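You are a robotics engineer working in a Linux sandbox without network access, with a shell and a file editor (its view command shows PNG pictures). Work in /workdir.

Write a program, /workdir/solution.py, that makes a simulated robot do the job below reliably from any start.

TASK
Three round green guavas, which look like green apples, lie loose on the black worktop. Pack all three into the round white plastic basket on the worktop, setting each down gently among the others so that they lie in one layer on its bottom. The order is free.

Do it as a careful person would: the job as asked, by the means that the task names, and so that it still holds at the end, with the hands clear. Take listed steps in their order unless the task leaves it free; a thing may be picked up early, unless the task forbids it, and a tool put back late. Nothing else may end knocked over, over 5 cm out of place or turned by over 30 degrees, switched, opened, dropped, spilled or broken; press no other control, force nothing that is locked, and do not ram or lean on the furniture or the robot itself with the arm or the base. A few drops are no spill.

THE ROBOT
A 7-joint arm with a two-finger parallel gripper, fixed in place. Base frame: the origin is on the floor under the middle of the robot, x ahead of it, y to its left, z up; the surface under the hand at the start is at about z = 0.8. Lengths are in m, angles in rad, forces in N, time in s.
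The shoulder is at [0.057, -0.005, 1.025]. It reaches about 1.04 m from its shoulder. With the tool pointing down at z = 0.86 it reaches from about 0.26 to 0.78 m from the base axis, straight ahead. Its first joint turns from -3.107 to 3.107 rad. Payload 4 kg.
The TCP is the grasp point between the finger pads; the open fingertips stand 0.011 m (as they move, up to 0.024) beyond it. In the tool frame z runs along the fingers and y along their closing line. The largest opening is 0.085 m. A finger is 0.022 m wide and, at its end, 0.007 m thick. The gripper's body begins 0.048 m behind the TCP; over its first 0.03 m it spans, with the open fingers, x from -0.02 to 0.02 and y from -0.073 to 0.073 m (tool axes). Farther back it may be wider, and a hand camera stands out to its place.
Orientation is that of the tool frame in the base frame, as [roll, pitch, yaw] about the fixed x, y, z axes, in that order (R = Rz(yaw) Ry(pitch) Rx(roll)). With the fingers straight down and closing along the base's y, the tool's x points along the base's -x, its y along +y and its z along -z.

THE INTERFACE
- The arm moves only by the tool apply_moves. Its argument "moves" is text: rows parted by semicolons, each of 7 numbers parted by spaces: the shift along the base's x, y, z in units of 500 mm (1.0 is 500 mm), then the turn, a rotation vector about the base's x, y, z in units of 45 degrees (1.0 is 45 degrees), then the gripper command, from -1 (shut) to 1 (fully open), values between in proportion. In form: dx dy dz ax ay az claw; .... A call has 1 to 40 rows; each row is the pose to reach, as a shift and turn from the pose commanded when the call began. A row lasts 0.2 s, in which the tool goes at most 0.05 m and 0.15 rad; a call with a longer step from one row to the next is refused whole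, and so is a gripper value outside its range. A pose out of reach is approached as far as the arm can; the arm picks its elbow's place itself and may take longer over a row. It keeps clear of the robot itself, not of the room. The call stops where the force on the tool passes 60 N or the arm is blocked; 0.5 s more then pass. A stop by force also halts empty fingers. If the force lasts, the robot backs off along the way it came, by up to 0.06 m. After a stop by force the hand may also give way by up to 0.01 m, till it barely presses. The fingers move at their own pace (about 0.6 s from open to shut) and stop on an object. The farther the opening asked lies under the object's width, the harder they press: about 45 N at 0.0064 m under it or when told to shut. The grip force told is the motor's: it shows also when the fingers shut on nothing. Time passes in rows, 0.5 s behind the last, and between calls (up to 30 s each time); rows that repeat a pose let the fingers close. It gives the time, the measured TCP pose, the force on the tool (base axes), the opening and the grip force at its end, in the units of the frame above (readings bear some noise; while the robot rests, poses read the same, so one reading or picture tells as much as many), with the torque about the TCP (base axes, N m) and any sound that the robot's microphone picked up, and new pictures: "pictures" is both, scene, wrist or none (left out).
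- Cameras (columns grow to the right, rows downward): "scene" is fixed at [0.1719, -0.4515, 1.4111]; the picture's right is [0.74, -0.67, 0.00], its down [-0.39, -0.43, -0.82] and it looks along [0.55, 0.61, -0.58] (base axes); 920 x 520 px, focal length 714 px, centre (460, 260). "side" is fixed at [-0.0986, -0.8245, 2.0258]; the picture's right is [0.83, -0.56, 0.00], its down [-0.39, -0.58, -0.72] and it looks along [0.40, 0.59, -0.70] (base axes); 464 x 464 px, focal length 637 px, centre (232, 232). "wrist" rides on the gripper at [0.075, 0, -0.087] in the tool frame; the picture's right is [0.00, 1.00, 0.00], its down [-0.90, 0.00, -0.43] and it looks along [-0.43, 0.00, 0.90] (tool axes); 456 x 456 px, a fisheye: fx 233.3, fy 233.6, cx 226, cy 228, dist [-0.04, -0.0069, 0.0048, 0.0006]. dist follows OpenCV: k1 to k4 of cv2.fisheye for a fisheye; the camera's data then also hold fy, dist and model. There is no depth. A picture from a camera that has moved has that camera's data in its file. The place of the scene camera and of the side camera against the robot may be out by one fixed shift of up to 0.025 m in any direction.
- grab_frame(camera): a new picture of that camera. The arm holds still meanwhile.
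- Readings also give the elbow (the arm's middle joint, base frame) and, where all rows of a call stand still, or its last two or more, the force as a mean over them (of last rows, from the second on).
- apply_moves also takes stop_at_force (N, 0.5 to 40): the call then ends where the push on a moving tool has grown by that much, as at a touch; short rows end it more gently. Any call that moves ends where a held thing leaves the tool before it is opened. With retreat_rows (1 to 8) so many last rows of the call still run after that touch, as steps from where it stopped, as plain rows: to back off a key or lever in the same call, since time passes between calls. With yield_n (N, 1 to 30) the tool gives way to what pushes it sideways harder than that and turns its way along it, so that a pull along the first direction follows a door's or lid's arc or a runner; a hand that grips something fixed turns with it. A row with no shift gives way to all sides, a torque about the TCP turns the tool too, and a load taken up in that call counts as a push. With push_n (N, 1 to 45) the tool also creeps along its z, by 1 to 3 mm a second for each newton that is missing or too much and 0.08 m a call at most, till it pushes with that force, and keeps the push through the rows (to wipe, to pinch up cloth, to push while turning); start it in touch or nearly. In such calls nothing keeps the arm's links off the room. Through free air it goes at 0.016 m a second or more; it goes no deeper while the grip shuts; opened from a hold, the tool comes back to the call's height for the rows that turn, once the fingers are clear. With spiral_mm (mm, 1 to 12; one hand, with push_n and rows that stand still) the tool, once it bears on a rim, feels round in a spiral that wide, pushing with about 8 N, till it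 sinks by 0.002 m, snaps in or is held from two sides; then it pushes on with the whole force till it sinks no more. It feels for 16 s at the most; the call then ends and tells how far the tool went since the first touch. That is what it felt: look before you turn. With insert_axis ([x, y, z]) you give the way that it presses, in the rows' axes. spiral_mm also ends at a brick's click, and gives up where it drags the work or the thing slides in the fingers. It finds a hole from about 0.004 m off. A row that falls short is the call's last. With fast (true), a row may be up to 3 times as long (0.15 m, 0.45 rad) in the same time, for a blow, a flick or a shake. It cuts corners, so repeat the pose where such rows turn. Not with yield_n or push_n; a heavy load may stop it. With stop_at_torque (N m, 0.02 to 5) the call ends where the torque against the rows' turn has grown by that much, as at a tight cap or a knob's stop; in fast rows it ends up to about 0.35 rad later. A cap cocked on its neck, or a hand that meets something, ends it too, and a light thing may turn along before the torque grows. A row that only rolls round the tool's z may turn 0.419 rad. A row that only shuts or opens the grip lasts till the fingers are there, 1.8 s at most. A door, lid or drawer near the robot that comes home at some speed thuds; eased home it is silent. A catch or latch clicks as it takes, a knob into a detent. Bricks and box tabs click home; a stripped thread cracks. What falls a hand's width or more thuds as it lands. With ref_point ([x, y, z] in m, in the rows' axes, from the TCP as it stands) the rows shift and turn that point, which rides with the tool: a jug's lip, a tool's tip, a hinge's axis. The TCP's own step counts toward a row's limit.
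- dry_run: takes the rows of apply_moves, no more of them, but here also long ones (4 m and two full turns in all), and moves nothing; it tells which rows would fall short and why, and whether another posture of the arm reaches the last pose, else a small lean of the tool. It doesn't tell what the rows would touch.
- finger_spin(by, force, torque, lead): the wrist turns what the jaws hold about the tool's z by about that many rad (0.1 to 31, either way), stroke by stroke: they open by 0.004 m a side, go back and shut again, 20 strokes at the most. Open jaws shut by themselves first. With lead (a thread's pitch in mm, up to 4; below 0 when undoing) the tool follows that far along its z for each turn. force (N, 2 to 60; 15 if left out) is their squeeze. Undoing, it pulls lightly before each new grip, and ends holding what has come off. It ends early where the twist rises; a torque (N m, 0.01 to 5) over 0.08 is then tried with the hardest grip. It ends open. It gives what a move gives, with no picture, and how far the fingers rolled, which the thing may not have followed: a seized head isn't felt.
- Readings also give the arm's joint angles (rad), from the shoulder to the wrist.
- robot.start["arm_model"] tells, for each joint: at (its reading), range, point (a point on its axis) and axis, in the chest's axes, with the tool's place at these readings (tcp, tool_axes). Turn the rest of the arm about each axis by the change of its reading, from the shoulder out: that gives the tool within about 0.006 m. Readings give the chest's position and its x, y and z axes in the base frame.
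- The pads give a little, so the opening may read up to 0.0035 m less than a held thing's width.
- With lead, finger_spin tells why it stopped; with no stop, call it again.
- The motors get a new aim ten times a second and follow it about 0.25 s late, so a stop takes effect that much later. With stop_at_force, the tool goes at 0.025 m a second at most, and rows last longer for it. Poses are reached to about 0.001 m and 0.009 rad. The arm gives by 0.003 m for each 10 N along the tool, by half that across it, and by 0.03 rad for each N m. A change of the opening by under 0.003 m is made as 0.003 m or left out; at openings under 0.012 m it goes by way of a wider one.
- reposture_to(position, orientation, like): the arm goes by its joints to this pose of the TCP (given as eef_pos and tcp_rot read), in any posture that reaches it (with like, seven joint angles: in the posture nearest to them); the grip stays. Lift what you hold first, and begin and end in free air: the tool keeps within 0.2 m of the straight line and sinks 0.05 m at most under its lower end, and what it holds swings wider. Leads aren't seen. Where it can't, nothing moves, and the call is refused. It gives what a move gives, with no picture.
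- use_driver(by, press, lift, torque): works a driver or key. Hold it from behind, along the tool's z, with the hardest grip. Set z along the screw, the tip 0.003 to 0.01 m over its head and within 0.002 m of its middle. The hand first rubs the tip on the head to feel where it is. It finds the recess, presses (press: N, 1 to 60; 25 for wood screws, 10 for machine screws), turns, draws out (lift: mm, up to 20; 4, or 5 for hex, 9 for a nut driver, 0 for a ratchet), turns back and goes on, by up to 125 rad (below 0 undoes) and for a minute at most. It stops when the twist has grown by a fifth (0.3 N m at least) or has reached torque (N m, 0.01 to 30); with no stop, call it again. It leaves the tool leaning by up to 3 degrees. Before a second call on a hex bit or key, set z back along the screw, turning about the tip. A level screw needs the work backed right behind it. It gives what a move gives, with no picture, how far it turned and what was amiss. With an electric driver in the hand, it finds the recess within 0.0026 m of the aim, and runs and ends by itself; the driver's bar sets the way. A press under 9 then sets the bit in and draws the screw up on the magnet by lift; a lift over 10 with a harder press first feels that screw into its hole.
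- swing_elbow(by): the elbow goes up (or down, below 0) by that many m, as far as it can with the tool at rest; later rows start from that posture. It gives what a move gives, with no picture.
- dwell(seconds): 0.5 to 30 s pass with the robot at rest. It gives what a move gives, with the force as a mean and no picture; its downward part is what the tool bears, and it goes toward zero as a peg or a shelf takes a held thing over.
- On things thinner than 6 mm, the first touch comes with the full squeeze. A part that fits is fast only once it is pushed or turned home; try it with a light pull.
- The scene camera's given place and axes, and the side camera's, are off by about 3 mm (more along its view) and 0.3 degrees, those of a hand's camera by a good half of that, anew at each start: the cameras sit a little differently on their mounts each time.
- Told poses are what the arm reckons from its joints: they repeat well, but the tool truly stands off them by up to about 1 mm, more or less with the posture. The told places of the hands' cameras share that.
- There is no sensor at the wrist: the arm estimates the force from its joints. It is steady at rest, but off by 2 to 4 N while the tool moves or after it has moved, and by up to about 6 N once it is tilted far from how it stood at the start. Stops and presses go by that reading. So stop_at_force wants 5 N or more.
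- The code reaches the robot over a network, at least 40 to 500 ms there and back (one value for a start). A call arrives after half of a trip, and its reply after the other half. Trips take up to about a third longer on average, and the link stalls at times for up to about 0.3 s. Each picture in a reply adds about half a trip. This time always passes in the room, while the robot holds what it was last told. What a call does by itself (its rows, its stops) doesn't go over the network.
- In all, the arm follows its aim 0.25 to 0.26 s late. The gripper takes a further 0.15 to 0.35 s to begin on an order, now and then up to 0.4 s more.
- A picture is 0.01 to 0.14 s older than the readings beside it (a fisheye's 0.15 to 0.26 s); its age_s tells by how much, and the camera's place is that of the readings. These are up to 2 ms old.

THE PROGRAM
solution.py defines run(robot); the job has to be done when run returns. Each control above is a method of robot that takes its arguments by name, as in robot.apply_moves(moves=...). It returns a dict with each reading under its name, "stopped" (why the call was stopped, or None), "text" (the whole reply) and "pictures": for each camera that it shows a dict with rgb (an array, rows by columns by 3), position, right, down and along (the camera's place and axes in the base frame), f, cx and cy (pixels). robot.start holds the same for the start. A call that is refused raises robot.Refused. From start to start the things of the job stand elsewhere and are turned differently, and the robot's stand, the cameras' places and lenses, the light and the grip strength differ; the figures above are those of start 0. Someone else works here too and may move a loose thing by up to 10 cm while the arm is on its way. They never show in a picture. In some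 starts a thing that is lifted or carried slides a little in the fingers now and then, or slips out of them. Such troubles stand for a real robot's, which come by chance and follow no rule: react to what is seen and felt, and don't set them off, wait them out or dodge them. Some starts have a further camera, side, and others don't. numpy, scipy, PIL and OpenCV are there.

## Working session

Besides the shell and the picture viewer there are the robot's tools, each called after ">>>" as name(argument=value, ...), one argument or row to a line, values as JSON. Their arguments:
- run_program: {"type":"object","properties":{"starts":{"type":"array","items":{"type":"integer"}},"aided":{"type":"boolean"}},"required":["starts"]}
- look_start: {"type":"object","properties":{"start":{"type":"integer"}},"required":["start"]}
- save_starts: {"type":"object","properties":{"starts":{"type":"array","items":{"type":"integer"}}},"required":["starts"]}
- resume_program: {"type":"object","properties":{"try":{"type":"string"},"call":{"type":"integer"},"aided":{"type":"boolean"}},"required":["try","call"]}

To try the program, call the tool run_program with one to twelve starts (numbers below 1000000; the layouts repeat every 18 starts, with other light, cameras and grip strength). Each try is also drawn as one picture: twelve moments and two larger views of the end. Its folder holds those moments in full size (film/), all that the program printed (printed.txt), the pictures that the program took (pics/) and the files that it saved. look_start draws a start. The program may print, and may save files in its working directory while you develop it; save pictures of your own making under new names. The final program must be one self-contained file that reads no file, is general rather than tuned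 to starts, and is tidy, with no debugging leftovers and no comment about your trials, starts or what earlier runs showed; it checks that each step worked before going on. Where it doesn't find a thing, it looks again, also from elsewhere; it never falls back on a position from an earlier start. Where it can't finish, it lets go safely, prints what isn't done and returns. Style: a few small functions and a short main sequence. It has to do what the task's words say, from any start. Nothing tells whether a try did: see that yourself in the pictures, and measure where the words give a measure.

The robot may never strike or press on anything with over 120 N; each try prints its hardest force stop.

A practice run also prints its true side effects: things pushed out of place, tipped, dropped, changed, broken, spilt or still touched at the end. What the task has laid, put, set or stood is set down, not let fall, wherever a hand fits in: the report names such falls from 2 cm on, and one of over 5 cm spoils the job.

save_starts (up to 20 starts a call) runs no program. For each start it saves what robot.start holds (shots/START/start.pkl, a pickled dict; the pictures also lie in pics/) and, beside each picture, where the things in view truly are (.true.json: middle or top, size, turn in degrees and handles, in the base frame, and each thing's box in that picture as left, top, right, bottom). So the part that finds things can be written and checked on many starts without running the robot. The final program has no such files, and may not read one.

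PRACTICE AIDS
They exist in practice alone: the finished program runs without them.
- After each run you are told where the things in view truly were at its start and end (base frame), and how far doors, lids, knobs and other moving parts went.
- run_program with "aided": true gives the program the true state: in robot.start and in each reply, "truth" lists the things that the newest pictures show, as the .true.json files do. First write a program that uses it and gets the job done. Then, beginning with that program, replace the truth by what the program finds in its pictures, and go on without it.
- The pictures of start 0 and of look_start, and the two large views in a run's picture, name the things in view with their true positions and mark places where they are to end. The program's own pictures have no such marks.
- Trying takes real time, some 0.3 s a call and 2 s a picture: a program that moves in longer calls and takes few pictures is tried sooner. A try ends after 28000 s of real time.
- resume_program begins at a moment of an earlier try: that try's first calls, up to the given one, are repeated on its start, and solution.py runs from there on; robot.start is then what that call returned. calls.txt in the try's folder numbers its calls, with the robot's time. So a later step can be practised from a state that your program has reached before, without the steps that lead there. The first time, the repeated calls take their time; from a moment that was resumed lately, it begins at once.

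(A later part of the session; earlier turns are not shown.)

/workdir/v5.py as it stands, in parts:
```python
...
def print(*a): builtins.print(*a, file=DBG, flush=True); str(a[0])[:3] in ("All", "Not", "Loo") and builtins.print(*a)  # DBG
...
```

>>> run_program(
  starts=[360012,450013,540014,630015,720016,810017,27012,36013,45014,54015,63016,72017],
)

```text
start 360012: the program ran to its end; ended at 203 s after 108 calls; force stops 0; side effects: none; picture: runs/034_start360012/film.png
truly, at the start (base frame, m): guava middle [0.56, -0.122, 0.835], turned 152.0 degrees; guava basket top [0.735, 0.106, 0.804], turned -135.0 degrees; guava middle [0.478, 0.091, 0.833], turned 81.0 degrees; guava middle [0.319, 0.234, 0.835], turned 39.0 degrees; flask carrying handle middle [0.721, -0.311, 1.027], turned to 0.0 degrees (shut -130.0, open 0.0); plastic bowl middle [0.707, -0.212, 0.827], turned -135.0 degrees; pepper jar lid middle [0.829, -0.083, 0.944], turned -100.0 degrees; vacuum flask middle [0.782, -0.325, 0.972], turned -120.0 degrees; pepper jar middle [0.829, -0.083, 0.874], turned -100.0 degrees; plastic basket middle [0.735, 0.106, 0.83], turned -135.0 degrees; chopping board stand middle [0.907, -0.179, 0.897], turned -135.0 degrees; chopping board middle [0.941, -0.183, 0.96], turned -135.0 degrees; salt jar middle [0.902, 0.0, 0.874], turned -60.0 degrees
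truly, at the end (base frame, m): guava middle [0.72, 0.161, 0.834], turned 77.0 degrees; guava basket top [0.735, 0.106, 0.804], turned -135.0 degrees; guava middle [0.769, 0.068, 0.837], turned 165.0 degrees; guava middle [0.697, 0.083, 0.839], turned -55.0 degrees; plastic basket middle [0.735, 0.106, 0.83], turned -135.0 degrees; pepper jar lid middle [0.829, -0.083, 0.944], turned -100.0 degrees; sugar jar lid middle [0.877, 0.219, 0.944], turned -85.0 degrees; salt jar lid middle [0.902, 0.0, 0.944], turned -60.0 degrees; pepper jar middle [0.829, -0.083, 0.874], turned -100.0 degrees; sugar jar middle [0.877, 0.219, 0.874], turned -85.0 degrees; salt jar middle [0.902, 0.0, 0.874], turned -60.0 degrees; fish sauce bottle middle [0.947, 0.135, 0.934], turned -95.0 degrees; bag of greens middle [0.689, 0.38, 0.893]; fried shallots jar middle [0.868, 0.323, 0.88], turned -75.0 degrees; sealed still water bottle middle [0.983, 0.043, 0.935], turned -95.0 degrees; plastic bowl middle [0.707, -0.212, 0.827], turned -135.0 degrees
truly, parts that move: flask carrying handle turns from -130 (shut) to 0 (open) degrees: 0 at the start, 0 to 0 on the way, 0 at the end; second ring key slides from 0 (shut) to 2 (open) mm: -0 at the start, -0 to -0 on the way, -0 at the end; hob plus key slides from 0 (shut) to 2 (open) mm: -0 at the start, -0 to -0 on the way, -0 at the end; hob power key slides from 0 (shut) to 2 (open) mm: -0 at the start, -0 to -0 on the way, -0 at the end; hob minus key slides from 0 (shut) to 2 (open) mm: -0 at the start, -0 to -0 on the way, -0 at the end; first ring key slides from 0 (shut) to 2 (open) mm: -0 at the start, -0 to -0 on the way, -0 at the end
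All three guavas lie on the basket's bottom.

start 450013: the program ran to its end; ended at 187 s after 108 calls; force stops 0; side effects: none; picture: runs/034_start450013/film.png
truly, at the start (base frame, m): guava middle [0.67, -0.067, 0.835], turned -80.0 degrees; guava basket top [0.806, 0.106, 0.804], turned -135.0 degrees; guava middle [0.579, 0.081, 0.833], turned 55.0 degrees; guava middle [0.318, 0.287, 0.835], turned -23.0 degrees; second ring key middle [0.456, 0.308, 0.806], slid to -0.0 (shut 0.0, open 0.002); bag of dried onions middle [0.551, 0.159, 1.46], turned -135.0 degrees; plastic basket middle [0.806, 0.106, 0.83], turned -135.0 degrees; plastic bowl middle [0.778, -0.212, 0.827], turned -135.0 degrees; flask carrying handle middle [0.791, -0.311, 1.027], turned to 0.0 degrees (shut -130.0, open 0.0)
truly, at the end (base frame, m): guava middle [0.836, 0.068, 0.839], turned -35.0 degrees; guava basket top [0.806, 0.106, 0.804], turned -135.0 degrees; guava middle [0.821, 0.152, 0.837], turned 77.0 degrees; guava middle [0.772, 0.1, 0.839], turned -73.0 degrees; plastic basket middle [0.806, 0.106, 0.83], turned -135.0 degrees; pepper jar lid middle [0.9, -0.083, 0.944], turned -100.0 degrees; sugar jar lid middle [0.948, 0.219, 0.944], turned -85.0 degrees; salt jar lid middle [0.973, 0.0, 0.944], turned -60.0 degrees; pepper jar middle [0.9, -0.083, 0.874], turned -100.0 degrees; sugar jar middle [0.948, 0.219, 0.874], turned -85.0 degrees; salt jar middle [0.973, 0.0, 0.874], turned -60.0 degrees; fish sauce bottle middle [1.018, 0.134, 0.934], turned -95.0 degrees; bag of greens middle [0.759, 0.38, 0.893]; fish sauce bottle cap middle [1.018, 0.134, 1.063], turned -95.0 degrees; fried shallots jar middle [0.938, 0.323, 0.88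], turned -75.0 degrees; sealed still water bottle middle [1.054, 0.042, 0.935], turned -95.0 degrees
truly, parts that move: second ring key slides from 0 (shut) to 2 (open) mm: -0 at the start, -0 to -0 on the way, -0 at the end; flask carrying handle turns from -130 (shut) to 0 (open) degrees: 0 at the start, 0 to 0 on the way, 0 at the end; hob plus key slides from 0 (shut) to 2 (open) mm: -0 at the start, -0 to -0 on the way, -0 at the end; hob power key slides from 0 (shut) to 2 (open) mm: -0 at the start, -0 to -0 on the way, -0 at the end; hob minus key slides from 0 (shut) to 2 (open) mm: -0 at the start, -0 to -0 on the way, -0 at the end; first ring key slides from 0 (shut) to 2 (open) mm: -0 at the start, -0 to -0 on the way, -0 at the end; kettle switch turns from 0 (shut) to 14 (open) degrees: 0 at the start, 0 to 0 on the way, 0 at the end
All three guavas lie on the basket's bottom.

start 540014: the program ran to its end; ended at 165 s after 108 calls; force stops 0; side effects: none; picture: runs/034_start540014/film.png
truly, at the start (base frame, m): guava middle [0.629, -0.23, 0.835], turned -151.0 degrees; guava basket top [0.806, 0.036, 0.804], turned -135.0 degrees; guava middle [0.566, -0.012, 0.833], turned -176.0 degrees; guava middle [0.428, 0.148, 0.835], turned -37.0 degrees
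truly, at the end (base frame, m): guava middle [0.826, 0.077, 0.839], turned -132.0 degrees; guava middle [0.832, -0.004, 0.837], turned 164.0 degrees; guava middle [0.763, 0.03, 0.839], turned -81.0 degrees; plastic basket middle [0.806, 0.036, 0.83], turned -135.0 degrees; sugar jar lid middle [0.947, 0.149, 0.944], turned -85.0 degrees; pepper jar lid middle [0.9, -0.153, 0.944], turned -100.0 degrees; sugar jar middle [0.947, 0.149, 0.874], turned -85.0 degrees; salt jar lid middle [0.973, -0.071, 0.944], turned -60.0 degrees; pepper jar middle [0.9, -0.153, 0.874], turned -100.0 degrees; salt jar middle [0.973, -0.071, 0.874], turned -60.0 degrees; bag of greens middle [0.759, 0.31, 0.893]; fish sauce bottle middle [1.018, 0.064, 0.934], turned -95.0 degrees; fried shallots jar middle [0.938, 0.253, 0.88], turned -75.0 degrees; net of ginger middle [0.946, 0.261, 1.061], turned -45.0 degrees; sealed still water bottle middle [1.054, -0.028, 0.935], turned -95.0 degrees; plastic bowl middle [0.778, -0.283, 0.827], turned -135.0 degrees
truly, parts that move: second ring key slides from 0 (shut) to 2 (open) mm: -0 at the start, -0 to -0 on the way, -0 at the end; hob plus key slides from 0 (shut) to 2 (open) mm: -0 at the start, -0 to -0 on the way, -0 at the end; hob power key slides from 0 (shut) to 2 (open) mm: -0 at the start, -0 to -0 on the way, -0 at the end; flask carrying handle turns from -130 (shut) to 0 (open) degrees: 0 at the start, 0 to 0 on the way, 0 at the end; hob minus key slides from 0 (shut) to 2 (open) mm: -0 at the start, -0 to -0 on the way, -0 at the end; first ring key slides from 0 (shut) to 2 (open) mm: -0 at the start, -0 to -0 on the way, -0 at the end; kettle switch turns from 0 (shut) to 14 (open) degrees: 0 at the start, 0 to 0 on the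 way, 0 at the end
All three guavas lie on the basket's bottom.

start 630015: the program ran to its end; ended at 218 s after 108 calls; force stops 0; side effects: none; picture: runs/034_start630015/film.png
truly, at the start (base frame, m): guava middle [0.625, -0.072, 0.835], turned 151.0 degrees; guava basket top [0.771, 0.071, 0.804], turned -135.0 degrees; guava middle [0.493, 0.04, 0.833], turned -11.0 degrees; guava middle [0.344, 0.245, 0.835], turned -113.0 degrees; plastic bowl middle [0.743, -0.247, 0.827], turned -135.0 degrees; pepper jar lid middle [0.865, -0.118, 0.944], turned -100.0 degrees; bag of dried onions middle [0.516, 0.124, 1.46], turned -135.0 degrees; plastic basket middle [0.771, 0.071, 0.83], turned -135.0 degrees; pepper jar middle [0.865, -0.118, 0.874], turned -100.0 degrees; vacuum flask middle [0.818, -0.36, 0.972], turned -120.0 degrees
truly, at the end (base frame, m): guava middle [0.802, 0.034, 0.839], turned 143.0 degrees; guava basket top [0.771, 0.071, 0.804], turned -135.0 degrees; guava middle [0.775, 0.116, 0.837], turned -102.0 degrees; guava middle [0.731, 0.057, 0.839], turned -75.0 degrees; plastic basket middle [0.771, 0.071, 0.83], turned -135.0 degrees; sugar jar lid middle [0.912, 0.184, 0.944], turned -85.0 degrees; pepper jar lid middle [0.865, -0.118, 0.944], turned -100.0 degrees; salt jar lid middle [0.938, -0.035, 0.944], turned -60.0 degrees; sugar jar middle [0.912, 0.184, 0.874], turned -85.0 degrees; pepper jar middle [0.865, -0.118, 0.874], turned -100.0 degrees; salt jar middle [0.938, -0.035, 0.874], turned -60.0 degrees; fish sauce bottle middle [0.983, 0.099, 0.934], turned -95.0 degrees; bag of greens middle [0.724, 0.345, 0.893]; fish sauce bottle cap middle [0.983, 0.099, 1.063], turned -95.0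 degrees; fried shallots jar middle [0.903, 0.288, 0.88], turned -75.0 degrees; sealed still water bottle middle [1.018, 0.007, 0.935], turned -95.0 degrees
truly, parts that move: second ring key slides from 0 (shut) to 2 (open) mm: -0 at the start, -0 to -0 on the way, -0 at the end; hob plus key slides from 0 (shut) to 2 (open) mm: -0 at the start, -0 to -0 on the way, -0 at the end; hob power key slides from 0 (shut) to 2 (open) mm: -0 at the start, -0 to -0 on the way, -0 at the end; first ring key slides from 0 (shut) to 2 (open) mm: -0 at the start, -0 to -0 on the way, -0 at the end; kettle switch turns from 0 (shut) to 14 (open) degrees: 0 at the start, 0 to 0 on the way, 0 at the end; hob minus key slides from 0 (shut) to 2 (open) mm: -0 at the start, -0 to -0 on the way, -0 at the end
All three guavas lie on the basket's bottom.

start 720016: the program ran to its end; ended at 174 s after 108 calls; force stops 0; side effects: none; picture: runs/034_start720016/film.png
truly, at the start (base frame, m): guava middle [0.587, -0.16, 0.835], turned -1.0 degrees; guava basket top [0.771, 0.071, 0.804], turned -135.0 degrees; guava middle [0.484, 0.095, 0.833], turned 33.0 degrees; guava middle [0.345, 0.234, 0.835], turned 136.0 degrees; hob plus key middle [0.336, 0.357, 0.806], slid to -0.0 (shut 0.0, open 0.002); hob power key middle [0.293, 0.4, 0.806], slid to -0.0 (shut 0.0, open 0.002); second ring key middle [0.421, 0.272, 0.806], slid to -0.0 (shut 0.0, open 0.002); hob minus key middle [0.251, 0.442, 0.806], slid to -0.0 (shut 0.0, open 0.002); first ring key middle [0.166, 0.527, 0.806], slid to -0.0 (shut 0.0, open 0.002); kettle switch middle [0.32, 0.638, 0.844], turned to 0.0 degrees (shut 0.0, open 14.0); glass kettle middle [0.329, 0.715,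 0.929], turned -97.0 degrees; kettle lid middle [0.334, 0.743, 1.039], turned to -0.0 degrees (shut 0.0, open 82.0); bag of greens middle [0.724, 0.345, 0.893]
truly, at the end (base frame, m): guava middle [0.788, 0.114, 0.839], turned -98.0 degrees; guava basket top [0.771, 0.071, 0.804], turned -135.0 degrees; guava middle [0.804, 0.034, 0.837], turned -8.0 degrees; guava middle [0.711, 0.056, 0.838], turned 109.0 degrees; plastic basket middle [0.771, 0.071, 0.83], turned -135.0 degrees; sugar jar lid middle [0.912, 0.184, 0.944], turned -85.0 degrees; pepper jar lid middle [0.865, -0.118, 0.944], turned -100.0 degrees; salt jar lid middle [0.938, -0.035, 0.944], turned -60.0 degrees; sugar jar middle [0.912, 0.184, 0.874], turned -85.0 degrees; pepper jar middle [0.865, -0.118, 0.874], turned -100.0 degrees; salt jar middle [0.938, -0.035, 0.874], turned -60.0 degrees; fish sauce bottle middle [0.983, 0.099, 0.934], turned -95.0 degrees; bag of greens middle [0.724, 0.345, 0.893]; fish sauce bottle cap middle [0.983, 0.099, 1.063], turned -95.0 degrees; fried shallots jar middle [0.903, 0.288, 0.88], turned -75.0 degrees; net of ginger middle [0.911, 0.297, 1.061], turned -45.0 degrees
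truly, parts that move: hob plus key slides from 0 (shut) to 2 (open) mm: -0 at the start, -0 to -0 on the way, -0 at the end; hob power key slides from 0 (shut) to 2 (open) mm: -0 at the start, -0 to -0 on the way, -0 at the end; second ring key slides from 0 (shut) to 2 (open) mm: -0 at the start, -0 to -0 on the way, -0 at the end; hob minus key slides from 0 (shut) to 2 (open) mm: -0 at the start, -0 to -0 on the way, -0 at the end; first ring key slides from 0 (shut) to 2 (open) mm: -0 at the start, -0 to -0 on the way, -0 at the end; kettle switch turns from 0 (shut) to 14 (open) degrees: 0 at the start, 0 to 0 on the way, 0 at the end; kettle lid turns from 0 (shut) to 82 (open) degrees: -0 at the start, -0 to -0 on the way, -0 at the end; flask carrying handle turns from -130 (shut) to 0 (open) degrees: 0 at the start, 0 to 0 on the way, 0 at the end
All three guavas lie on the basket's bottom.

start 810017: the program ran to its end; ended at 181 s after 108 calls; force stops 0; side effects: none; picture: runs/034_start810017/film.png
truly, at the start (base frame, m): guava middle [0.667, -0.103, 0.835], turned -57.0 degrees; guava basket top [0.771, 0.071, 0.804], turned -135.0 degrees; guava middle [0.564, -0.186, 0.833], turned -78.0 degrees; guava middle [0.408, 0.157, 0.835], turned 1.0 degrees; second ring key middle [0.421, 0.272, 0.806], slid to -0.0 (shut 0.0, open 0.002); hob plus key middle [0.336, 0.357, 0.806], slid to -0.0 (shut 0.0, open 0.002); hob power key middle [0.293, 0.4, 0.806], slid to -0.0 (shut 0.0, open 0.002); bag of greens middle [0.724, 0.345, 0.893]; hob minus key middle [0.251, 0.442, 0.806], slid to -0.0 (shut 0.0, open 0.002); kettle switch middle [0.32, 0.638, 0.844], turned to 0.0 degrees (shut 0.0, open 14.0); plastic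 basket middle [0.771, 0.071, 0.83], turned -135.0 degrees; glass kettle middle [0.329, 0.715, 0.929], turned -97.0 degrees
truly, at the end (base frame, m): guava middle [0.799, 0.032, 0.839], turned -22.0 degrees; guava basket top [0.771, 0.071, 0.804], turned -135.0 degrees; guava middle [0.782, 0.114, 0.837], turned -105.0 degrees; guava middle [0.727, 0.061, 0.839], turned -70.0 degrees; plastic basket middle [0.771, 0.071, 0.83], turned -135.0 degrees; sugar jar lid middle [0.912, 0.184, 0.944], turned -85.0 degrees; pepper jar lid middle [0.865, -0.118, 0.944], turned -100.0 degrees; salt jar lid middle [0.938, -0.035, 0.944], turned -60.0 degrees; sugar jar middle [0.912, 0.184, 0.874], turned -85.0 degrees; pepper jar middle [0.865, -0.118, 0.874], turned -100.0 degrees; salt jar middle [0.938, -0.035, 0.874], turned -60.0 degrees; fish sauce bottle middle [0.983, 0.099, 0.934], turned -95.0 degrees; bag of greens middle [0.724, 0.345, 0.893]; fish sauce bottle cap middle [0.983, 0.099, 1.063], turned -95.0 degrees; fried shallots jar middle [0.903, 0.288, 0.88], turned -75.0 degrees; net of ginger middle [0.911, 0.297, 1.061], turned -45.0 degrees
truly, parts that move: second ring key slides from 0 (shut) to 2 (open) mm: -0 at the start, -0 to -0 on the way, -0 at the end; hob plus key slides from 0 (shut) to 2 (open) mm: -0 at the start, -0 to -0 on the way, -0 at the end; hob power key slides from 0 (shut) to 2 (open) mm: -0 at the start, -0 to -0 on the way, -0 at the end; hob minus key slides from 0 (shut) to 2 (open) mm: -0 at the start, -0 to -0 on the way, -0 at the end; kettle switch turns from 0 (shut) to 14 (open) degrees: 0 at the start, 0 to 0 on the way, 0 at the end; flask carrying handle turns from -130 (shut) to 0 (open) degrees: 0 at the start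, 0 to 0 on the way, 0 at the end; first ring key slides from 0 (shut) to 2 (open) mm: -0 at the start, -0 to -0 on the way, -0 at the end
All three guavas lie on the basket's bottom.

start 27012: the program ran to its end; ended at 168 s after 108 calls; force stops 0; side effects: none; picture: runs/034_start27012/film.png
truly, at the start (base frame, m): guava middle [0.56, -0.122, 0.835], turned 152.0 degrees; guava basket top [0.735, 0.106, 0.804], turned -135.0 degrees; guava middle [0.478, 0.091, 0.833], turned 81.0 degrees; guava middle [0.319, 0.234, 0.835], turned 39.0 degrees; plastic bowl middle [0.707, -0.212, 0.827], turned -135.0 degrees; flask carrying handle middle [0.721, -0.311, 1.027], turned to 0.0 degrees (shut -130.0, open 0.0); pepper jar lid middle [0.829, -0.083, 0.944], turned -100.0 degrees; plastic basket middle [0.735, 0.106, 0.83], turned -135.0 degrees; pepper jar middle [0.829, -0.083, 0.874], turned -100.0 degrees; vacuum flask middle [0.782, -0.325, 0.972], turned -120.0 degrees; bag of dried onions middle [0.481, 0.159, 1.46], turned -135.0 degrees; second ring key middle [0.385, 0.308, 0.806], slid to -0.0 (shut 0.0, open 0.002)
truly, at the end (base frame, m): guava middle [0.717, 0.164, 0.834], turned 72.0 degrees; guava basket top [0.735, 0.107, 0.804], turned -135.0 degrees; guava middle [0.774, 0.072, 0.837], turned 168.0 degrees; guava middle [0.704, 0.094, 0.839], turned -49.0 degrees; plastic basket middle [0.735, 0.107, 0.83], turned -135.0 degrees; pepper jar lid middle [0.829, -0.083, 0.944], turned -100.0 degrees; sugar jar lid middle [0.877, 0.219, 0.944], turned -85.0 degrees; salt jar lid middle [0.902, 0.0, 0.944], turned -60.0 degrees; pepper jar middle [0.829, -0.083, 0.874], turned -100.0 degrees; sugar jar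 middle [0.877, 0.219, 0.874], turned -85.0 degrees; salt jar middle [0.902, 0.0, 0.874], turned -60.0 degrees; fish sauce bottle middle [0.947, 0.135, 0.934], turned -95.0 degrees; bag of greens middle [0.689, 0.38, 0.893]; fish sauce bottle cap middle [0.947, 0.135, 1.063], turned -95.0 degrees; fried shallots jar middle [0.868, 0.323, 0.88], turned -75.0 degrees; sealed still water bottle middle [0.983, 0.043, 0.935], turned -95.0 degrees
truly, parts that move: flask carrying handle turns from -130 (shut) to 0 (open) degrees: 0 at the start, 0 to 0 on the way, 0 at the end; second ring key slides from 0 (shut) to 2 (open) mm: -0 at the start, -0 to -0 on the way, -0 at the end; hob plus key slides from 0 (shut) to 2 (open) mm: -0 at the start, -0 to -0 on the way, -0 at the end; hob power key slides from 0 (shut) to 2 (open) mm: -0 at the start, -0 to -0 on the way, -0 at the end; hob minus key slides from 0 (shut) to 2 (open) mm: -0 at the start, -0 to -0 on the way, -0 at the end; first ring key slides from 0 (shut) to 2 (open) mm: -0 at the start, -0 to -0 on the way, -0 at the end
All three guavas lie on the basket's bottom.

start 36013: the program ran to its end; ended at 170 s after 108 calls; force stops 0; side effects: none; picture: runs/034_start36013/film.png
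truly, at the start (base frame, m): guava middle [0.67, -0.067, 0.835], turned -80.0 degrees; guava basket top [0.806, 0.106, 0.804], turned -135.0 degrees; guava middle [0.579, 0.081, 0.833], turned 55.0 degrees; guava middle [0.318, 0.287, 0.835], turned -23.0 degrees; second ring key middle [0.456, 0.308, 0.806], slid to -0.0 (shut 0.0, open 0.002); hob plus key middle [0.371, 0.393, 0.806], slid to -0.0 (shut 0.0, open 0.002); hob power key middle [0.329, 0.435, 0.806], slid to -0.0 (shut 0.0, open 0.002); hob minus key middle [0.286, 0.477, 0.806], slid to -0.0 (shut 0.0, open 0.002); hood visor middle [0.233, 0.389, 1.437], turned to -0.0 degrees (shut 0.0, open 70.0); first ring key middle [0.201, 0.562, 0.806], slid to -0.0 (shut 0.0, open 0.002)
truly, at the end (base frame, m): guava middle [0.836, 0.072, 0.839], turned -31.0 degrees; guava basket top [0.806, 0.106, 0.804], turned -135.0 degrees; guava middle [0.827, 0.148, 0.837], turned 81.0 degrees; guava middle [0.767, 0.104, 0.839], turned -72.0 degrees; plastic basket middle [0.806, 0.106, 0.83], turned -135.0 degrees; pepper jar lid middle [0.9, -0.083, 0.944], turned -100.0 degrees; sugar jar lid middle [0.947, 0.219, 0.944], turned -85.0 degrees; salt jar lid middle [0.973, 0.0, 0.944], turned -60.0 degrees; pepper jar middle [0.9, -0.083, 0.874], turned -100.0 degrees; sugar jar middle [0.947, 0.219, 0.874], turned -85.0 degrees; salt jar middle [0.973, 0.0, 0.874], turned -60.0 degrees; fish sauce bottle middle [1.018, 0.135, 0.934], turned -95.0 degrees; bag of greens middle [0.759, 0.38, 0.893]; fried shallots jar middle [0.938, 0.323, 0.88], turned -75.0 degrees; sealed still water bottle middle [1.054, 0.043, 0.935], turned -95.0 degrees; net of ginger middle [0.946, 0.332, 1.061], turned -45.0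 degrees
truly, parts that move: second ring key slides from 0 (shut) to 2 (open) mm: -0 at the start, -0 to -0 on the way, -0 at the end; hob plus key slides from 0 (shut) to 2 (open) mm: -0 at the start, -0 to -0 on the way, -0 at the end; hob power key slides from 0 (shut) to 2 (open) mm: -0 at the start, -0 to -0 on the way, -0 at the end; hob minus key slides from 0 (shut) to 2 (open) mm: -0 at the start, -0 to -0 on the way, -0 at the end; hood visor turns from 0 (shut) to 70 (open) degrees: -0 at the start, -0 to -0 on the way, -0 at the end; first ring key slides from 0 (shut) to 2 (open) mm: -0 at the start, -0 to -0 on the way, -0 at the end; flask carrying handle turns from -130 (shut) to 0 (open) degrees: 0 at the start, 0 to 0 on the way, 0 at the end; kettle switch turns from 0 (shut) to 14 (open) degrees: 0 at the start, 0 to 0 on the way, 0 at the end
All three guavas lie on the basket's bottom.

start 45014: the program ran to its end; ended at 177 s after 108 calls; force stops 0; side effects: none; picture: runs/034_start45014/film.png
truly, at the start (base frame, m): guava middle [0.629, -0.23, 0.835], turned -151.0 degrees; guava basket top [0.806, 0.036, 0.804], turned -135.0 degrees; guava middle [0.566, -0.012, 0.833], turned -176.0 degrees; guava middle [0.428, 0.148, 0.835], turned -37.0 degrees; plastic bowl middle [0.778, -0.283, 0.827], turned -135.0 degrees; second ring key middle [0.456, 0.237, 0.806], slid to -0.0 (shut 0.0, open 0.002); plastic basket middle [0.806, 0.036, 0.83], turned -135.0 degrees; flask carrying handle middle [0.791, -0.381, 1.027], turned to 0.0 degrees (shut -130.0, open 0.0); pepper jar lid middle [0.9, -0.153, 0.944], turned -100.0 degrees; bag of dried onions middle [0.551, 0.088, 1.46], turned -135.0 degrees
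truly, at the end (base frame, m): guava middle [0.827, 0.078, 0.839], turned -129.0 degrees; guava basket top [0.806, 0.035, 0.804], turned -135.0 degrees; guava middle [0.832, -0.003, 0.837], turned 159.0 degrees; guava middle [0.761, 0.038, 0.839], turned -81.0 degrees; plastic basket middle [0.806, 0.035, 0.83], turned -135.0 degrees; sugar jar lid middle [0.947, 0.149, 0.944], turned -85.0 degrees; pepper jar lid middle [0.9, -0.153, 0.944], turned -100.0 degrees; sugar jar middle [0.947, 0.149, 0.874], turned -85.0 degrees; salt jar lid middle [0.973, -0.071, 0.944], turned -60.0 degrees; pepper jar middle [0.9, -0.153, 0.874], turned -100.0 degrees; salt jar middle [0.973, -0.071, 0.874], turned -60.0 degrees; bag of greens middle [0.759, 0.31, 0.893]; fish sauce bottle middle [1.018, 0.064, 0.934], turned -95.0 degrees; fish sauce bottle cap middle [1.018, 0.064, 1.063], turned -95.0 degrees; fried shallots jar middle [0.938, 0.253, 0.88], turned -75.0 degrees; net of ginger middle [0.946, 0.261, 1.061], turned -45.0 degrees
truly, parts that move: second ring key slides from 0 (shut) to 2 (open) mm: -0 at the start, -0 to -0 on the way, -0 at the end; flask carrying handle turns from -130 (shut) to 0 (open) degrees: 0 at the start, 0 to 0 on the way, 0 at the end; hob plus key slides from 0 (shut) to 2 (open) mm: -0 at the start, -0 to -0 on the way, -0 at the end; hob power key slides from 0 (shut) to 2 (open) mm: -0 at the start, -0 to -0 on the way, -0 at the end; hob minus key slides from 0 (shut) to 2 (open) mm: -0 at the start, -0 to -0 on the way, -0 at the end; first ring key slides from 0 (shut) to 2 (open) mm: -0 at the start, -0 to -0 on the way, -0 at the end; kettle switch turns from 0 (shut) to 14 (open) degrees: 0 at the start, 0 to 0 on the way,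 0 at the end
All three guavas lie on the basket's bottom.

start 54015: the program ran to its end; ended at 174 s after 108 calls; force stops 0; side effects: none; picture: runs/034_start54015/film.png
truly, at the start (base frame, m): guava middle [0.625, -0.072, 0.835], turned 151.0 degrees; guava basket top [0.771, 0.071, 0.804], turned -135.0 degrees; guava middle [0.493, 0.04, 0.833], turned -11.0 degrees; guava middle [0.344, 0.245, 0.835], turned -113.0 degrees; hob plus key middle [0.336, 0.357, 0.806], slid to -0.0 (shut 0.0, open 0.002); second ring key middle [0.421, 0.272, 0.806], slid to -0.0 (shut 0.0, open 0.002); hob power key middle [0.293, 0.4, 0.806], slid to -0.0 (shut 0.0, open 0.002); hob minus key middle [0.251, 0.442, 0.806], slid to -0.0 (shut 0.0, open 0.002); kettle switch middle [0.32, 0.638, 0.844], turned to 0.0 degrees (shut 0.0, open 14.0); first ring key middle [0.166, 0.527, 0.806], slid to -0.0 (shut 0.0, open 0.002); bag of greens middle [0.724, 0.345, 0.893]; glass kettle middle [0.329, 0.715, 0.929], turned -97.0 degrees; kettle lid middle [0.334, 0.743, 1.039], turned to -0.0 degrees (shut 0.0, open 82.0); kettle base middle [0.334, 0.748, 0.817], turned -97.0 degrees
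truly, at the end (base frame, m): guava middle [0.804, 0.037, 0.839], turned 141.0 degrees; guava basket top [0.771, 0.071, 0.804], turned -135.0 degrees; guava middle [0.774, 0.121, 0.837], turned -103.0 degrees; guava middle [0.731, 0.058, 0.839], turned -57.0 degrees; plastic basket middle [0.771, 0.071, 0.83], turned -135.0 degrees; sugar jar lid middle [0.912, 0.184, 0.944], turned -85.0 degrees; pepper jar lid middle [0.865, -0.118, 0.944], turned -100.0 degrees; salt jar lid middle [0.938, -0.035, 0.944], turned -60.0 degrees; sugar jar middle [0.912, 0.184, 0.874], turned -85.0 degrees; pepper jar middle [0.865, -0.118, 0.874], turned -100.0 degrees; salt jar middle [0.938, -0.035, 0.874], turned -60.0 degrees; fish sauce bottle middle [0.983, 0.099, 0.934], turned -95.0 degrees; bag of greens middle [0.724, 0.345, 0.893]; fish sauce bottle cap middle [0.983, 0.099, 1.063], turned -95.0 degrees; fried shallots jar middle [0.903, 0.288, 0.88], turned -75.0 degrees; net of ginger middle [0.911, 0.297, 1.061], turned -45.0 degrees
truly, parts that move: hob plus key slides from 0 (shut) to 2 (open) mm: -0 at the start, -0 to -0 on the way, -0 at the end; second ring key slides from 0 (shut) to 2 (open) mm: -0 at the start, -0 to -0 on the way, -0 at the end; hob power key slides from 0 (shut) to 2 (open) mm: -0 at the start, -0 to -0 on the way, -0 at the end; hob minus key slides from 0 (shut) to 2 (open) mm: -0 at the start, -0 to -0 on the way, -0 at the end; kettle switch turns from 0 (shut) to 14 (open) degrees: 0 at the start, 0 to 0 on the way, 0 at the end; first ring key slides from 0 (shut) to 2 (open) mm: -0 at the start, -0 to -0 on the way, -0 at the end; kettle lid turns from 0 (shut) to 82 (open) degrees: -0 at the start, -0 to -0 on the way, -0 at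 the end
All three guavas lie on the basket's bottom.

start 63016: the program ran to its end; ended at 196 s after 108 calls; force stops 0; side effects: none; picture: runs/034_start63016/film.png
truly, at the start (base frame, m): guava middle [0.587, -0.16, 0.835], turned -1.0 degrees; guava basket top [0.771, 0.071, 0.804], turned -135.0 degrees; guava middle [0.484, 0.095, 0.833], turned 33.0 degrees; guava middle [0.345, 0.234, 0.835], turned 136.0 degrees; flask carrying handle middle [0.756, -0.346, 1.027], turned to 0.0 degrees (shut -130.0, open 0.0); tap spout middle [0.54, -0.659, 1.049], turned to -50.0 degrees (shut -50.0, open 55.0); plastic bowl middle [0.743, -0.247, 0.827], turned -135.0 degrees; vacuum flask middle [0.818, -0.36, 0.972], turned -120.0 degrees; tap lever middle [0.5, -0.691, 0.849], turned to 0.0 degrees (shut 0.0, open 50.0)
truly, at the end (base frame, m): guava middle [0.785, 0.113, 0.839], turned -117.0 degrees; guava basket top [0.771, 0.071, 0.804], turned -135.0 degrees; guava middle [0.801, 0.036, 0.837], turned -9.0 degrees; guava middle [0.709, 0.056, 0.838], turned 103.0 degrees; plastic basket middle [0.771, 0.071, 0.83], turned -135.0 degrees; sugar jar lid middle [0.912, 0.184, 0.944], turned -85.0 degrees; pepper jar lid middle [0.865, -0.118, 0.944], turned -100.0 degrees; salt jar lid middle [0.938, -0.035, 0.944], turned -60.0 degrees; sugar jar middle [0.912, 0.184, 0.874], turned -85.0 degrees; pepper jar middle [0.865, -0.118, 0.874], turned -100.0 degrees; salt jar middle [0.938, -0.035, 0.874], turned -60.0 degrees; fish sauce bottle middle [0.983, 0.099, 0.934], turned -95.0 degrees; bag of greens middle [0.724, 0.345, 0.893]; fish sauce bottle cap middle [0.983, 0.099, 1.063], turned -95.0 degrees; fried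 shallots jar middle [0.903, 0.288, 0.88], turned -75.0 degrees; net of ginger middle [0.911, 0.297, 1.061], turned -45.0 degrees
truly, parts that move: flask carrying handle turns from -130 (shut) to 0 (open) degrees: 0 at the start, 0 to 0 on the way, 0 at the end; tap spout turns from -50 (shut) to 55 (open) degrees: -50 at the start, -50 to -50 on the way, -50 at the end; tap lever turns from 0 (shut) to 50 (open) degrees: 0 at the start, 0 to 0 on the way, 0 at the end; second ring key slides from 0 (shut) to 2 (open) mm: -0 at the start, -0 to -0 on the way, -0 at the end; hob plus key slides from 0 (shut) to 2 (open) mm: -0 at the start, -0 to -0 on the way, -0 at the end; hob power key slides from 0 (shut) to 2 (open) mm: -0 at the start, -0 to -0 on the way, -0 at the end; hob minus key slides from 0 (shut) to 2 (open) mm: -0 at the start, -0 to -0 on the way, -0 at the end; first ring key slides from 0 (shut) to 2 (open) mm: -0 at the start, -0 to -0 on the way, -0 at the end
All three guavas lie on the basket's bottom.

start 72017: the program ran to its end; ended at 167 s after 108 calls; force stops 0; side effects: none; picture: runs/034_start72017/film.png
truly, at the start (base frame, m): guava middle [0.667, -0.103, 0.835], turned -57.0 degrees; guava basket top [0.771, 0.071, 0.804], turned -135.0 degrees; guava middle [0.564, -0.186, 0.833], turned -78.0 degrees; guava middle [0.408, 0.157, 0.835], turned 1.0 degrees; second ring key middle [0.421, 0.272, 0.806], slid to -0.0 (shut 0.0, open 0.002); hob plus key middle [0.336, 0.357, 0.806], slid to -0.0 (shut 0.0, open 0.002); hob power key middle [0.293, 0.4, 0.806], slid to -0.0 (shut 0.0, open 0.002)
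truly, at the end (base frame, m): guava middle [0.789, 0.112, 0.839], turned -130.0 degrees; guava basket top [0.771, 0.071, 0.804], turned -135.0 degrees; guava middle [0.798, 0.038, 0.837], turned -11.0 degrees; guava middle [0.727, 0.065, 0.839], turned -78.0 degrees; plastic basket middle [0.771, 0.071, 0.83], turned -135.0 degrees; sugar jar lid middle [0.912, 0.184, 0.944], turned -85.0 degrees; pepper jar lid middle [0.865, -0.118, 0.944], turned -100.0 degrees; salt jar lid middle [0.938, -0.035, 0.944], turned -60.0 degrees; sugar jar middle [0.912, 0.184, 0.874], turned -85.0 degrees; pepper jar middle [0.865, -0.118, 0.874], turned -100.0 degrees; salt jar middle [0.938, -0.035, 0.874], turned -60.0 degrees; fish sauce bottle middle [0.983, 0.099, 0.934], turned -95.0 degrees; bag of greens middle [0.724, 0.345, 0.893]; fish sauce bottle cap middle [0.983, 0.099, 1.063], turned -95.0 degrees; fried shallots jar middle [0.903, 0.288, 0.88], turned -75.0 degrees; net of ginger middle [0.911, 0.297, 1.061], turned -45.0 degrees
truly, parts that move: second ring key slides from 0 (shut) to 2 (open) mm: -0 at the start, -0 to -0 on the way, -0 at the end; hob plus key slides from 0 (shut) to 2 (open) mm: -0 at the start, -0 to -0 on the way, -0 at the end; hob power key slides from 0 (shut) to 2 (open) mm: -0 at the start, -0 to -0 on the way, -0 at the end; hob minus key slides from 0 (shut) to 2 (open) mm: -0 at the start, -0 to -0 on the way, -0 at the end; flask carrying handle turns from -130 (shut) to 0 (open) degrees: 0 at the start, 0 to 0 on the way, 0 at the end; kettle switch turns from 0 (shut) to 14 (open) degrees: 0 at the start, 0 to 0 on the way, 0 at the end; first ring key slides from 0 (shut) to 2 (open) mm: -0 at the start, -0 to -0 on the way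, -0 at the end
All three guavas lie on the basket's bottom.
```

```bash
cd /workdir && python - <<'EOF'
import glob
from PIL import Image, ImageDraw
ds=sorted(glob.glob('runs/033_*')+glob.glob('runs/034_*'))
print(len(ds))
W=260
im=Image.new('RGB',(6*W,4*W))
for i,d in enumerate(ds[:24]):
    f=sorted(glob.glob(d+'/pics/*wrist*.png')+glob.glob(d+'/pics/*wrist*.jpg'))[-1]
    t=Image.open(f).convert('RGB').crop((48,0,408,360)).resize((W,W))
    ImageDraw.Draw(t).text((4,W-14),d.split('start')[1],fill=(255,80,80))
    im.paste(t,((i%6)*W,(i//6)*W))
im.save('ends.png')
EOF
```

```text
24
```

View /workdir/ends.png

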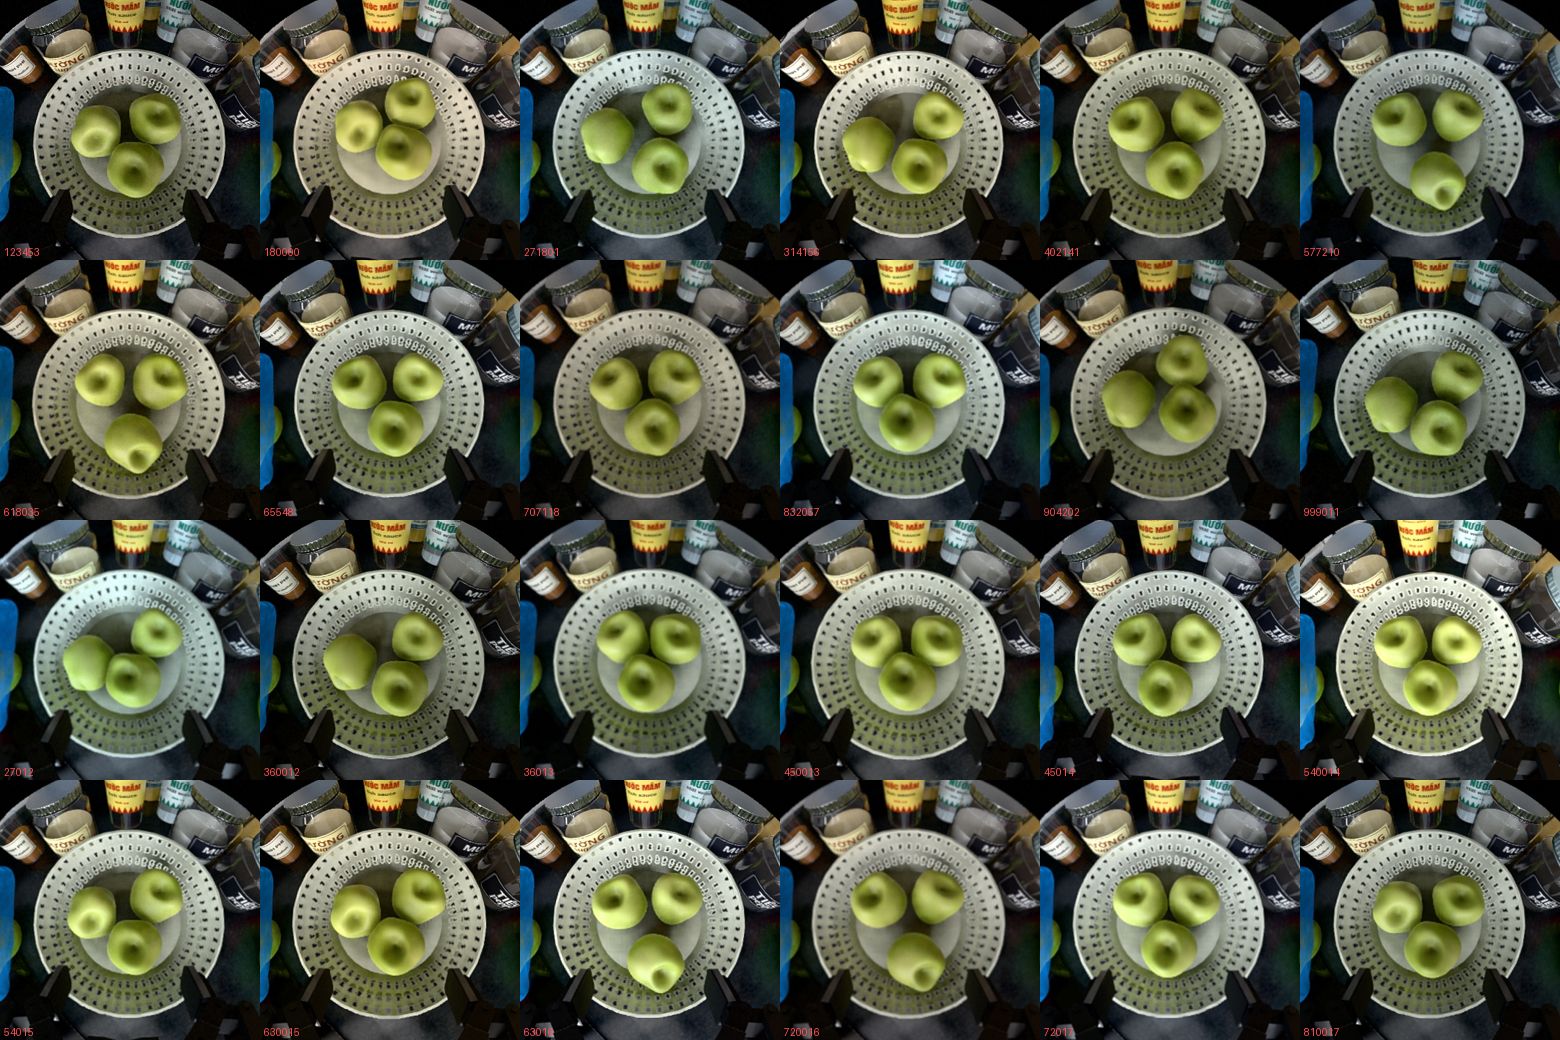

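```bash
cd /workdir && cmp final.py solution.py && echo same && cat runs/033_*/printed.txt runs/034_*/printed.txt | sort | uniq -c && grep -n -E "^(import|from) " solution.py
```

```text
same
     24 All three guavas lie on the basket's bottom.
6:import cv2
7:import numpy as np
8:from scipy.ndimage import gaussian_filter, map_coordinates, median_filter
9:from scipy.spatial.transform import Rotation
```

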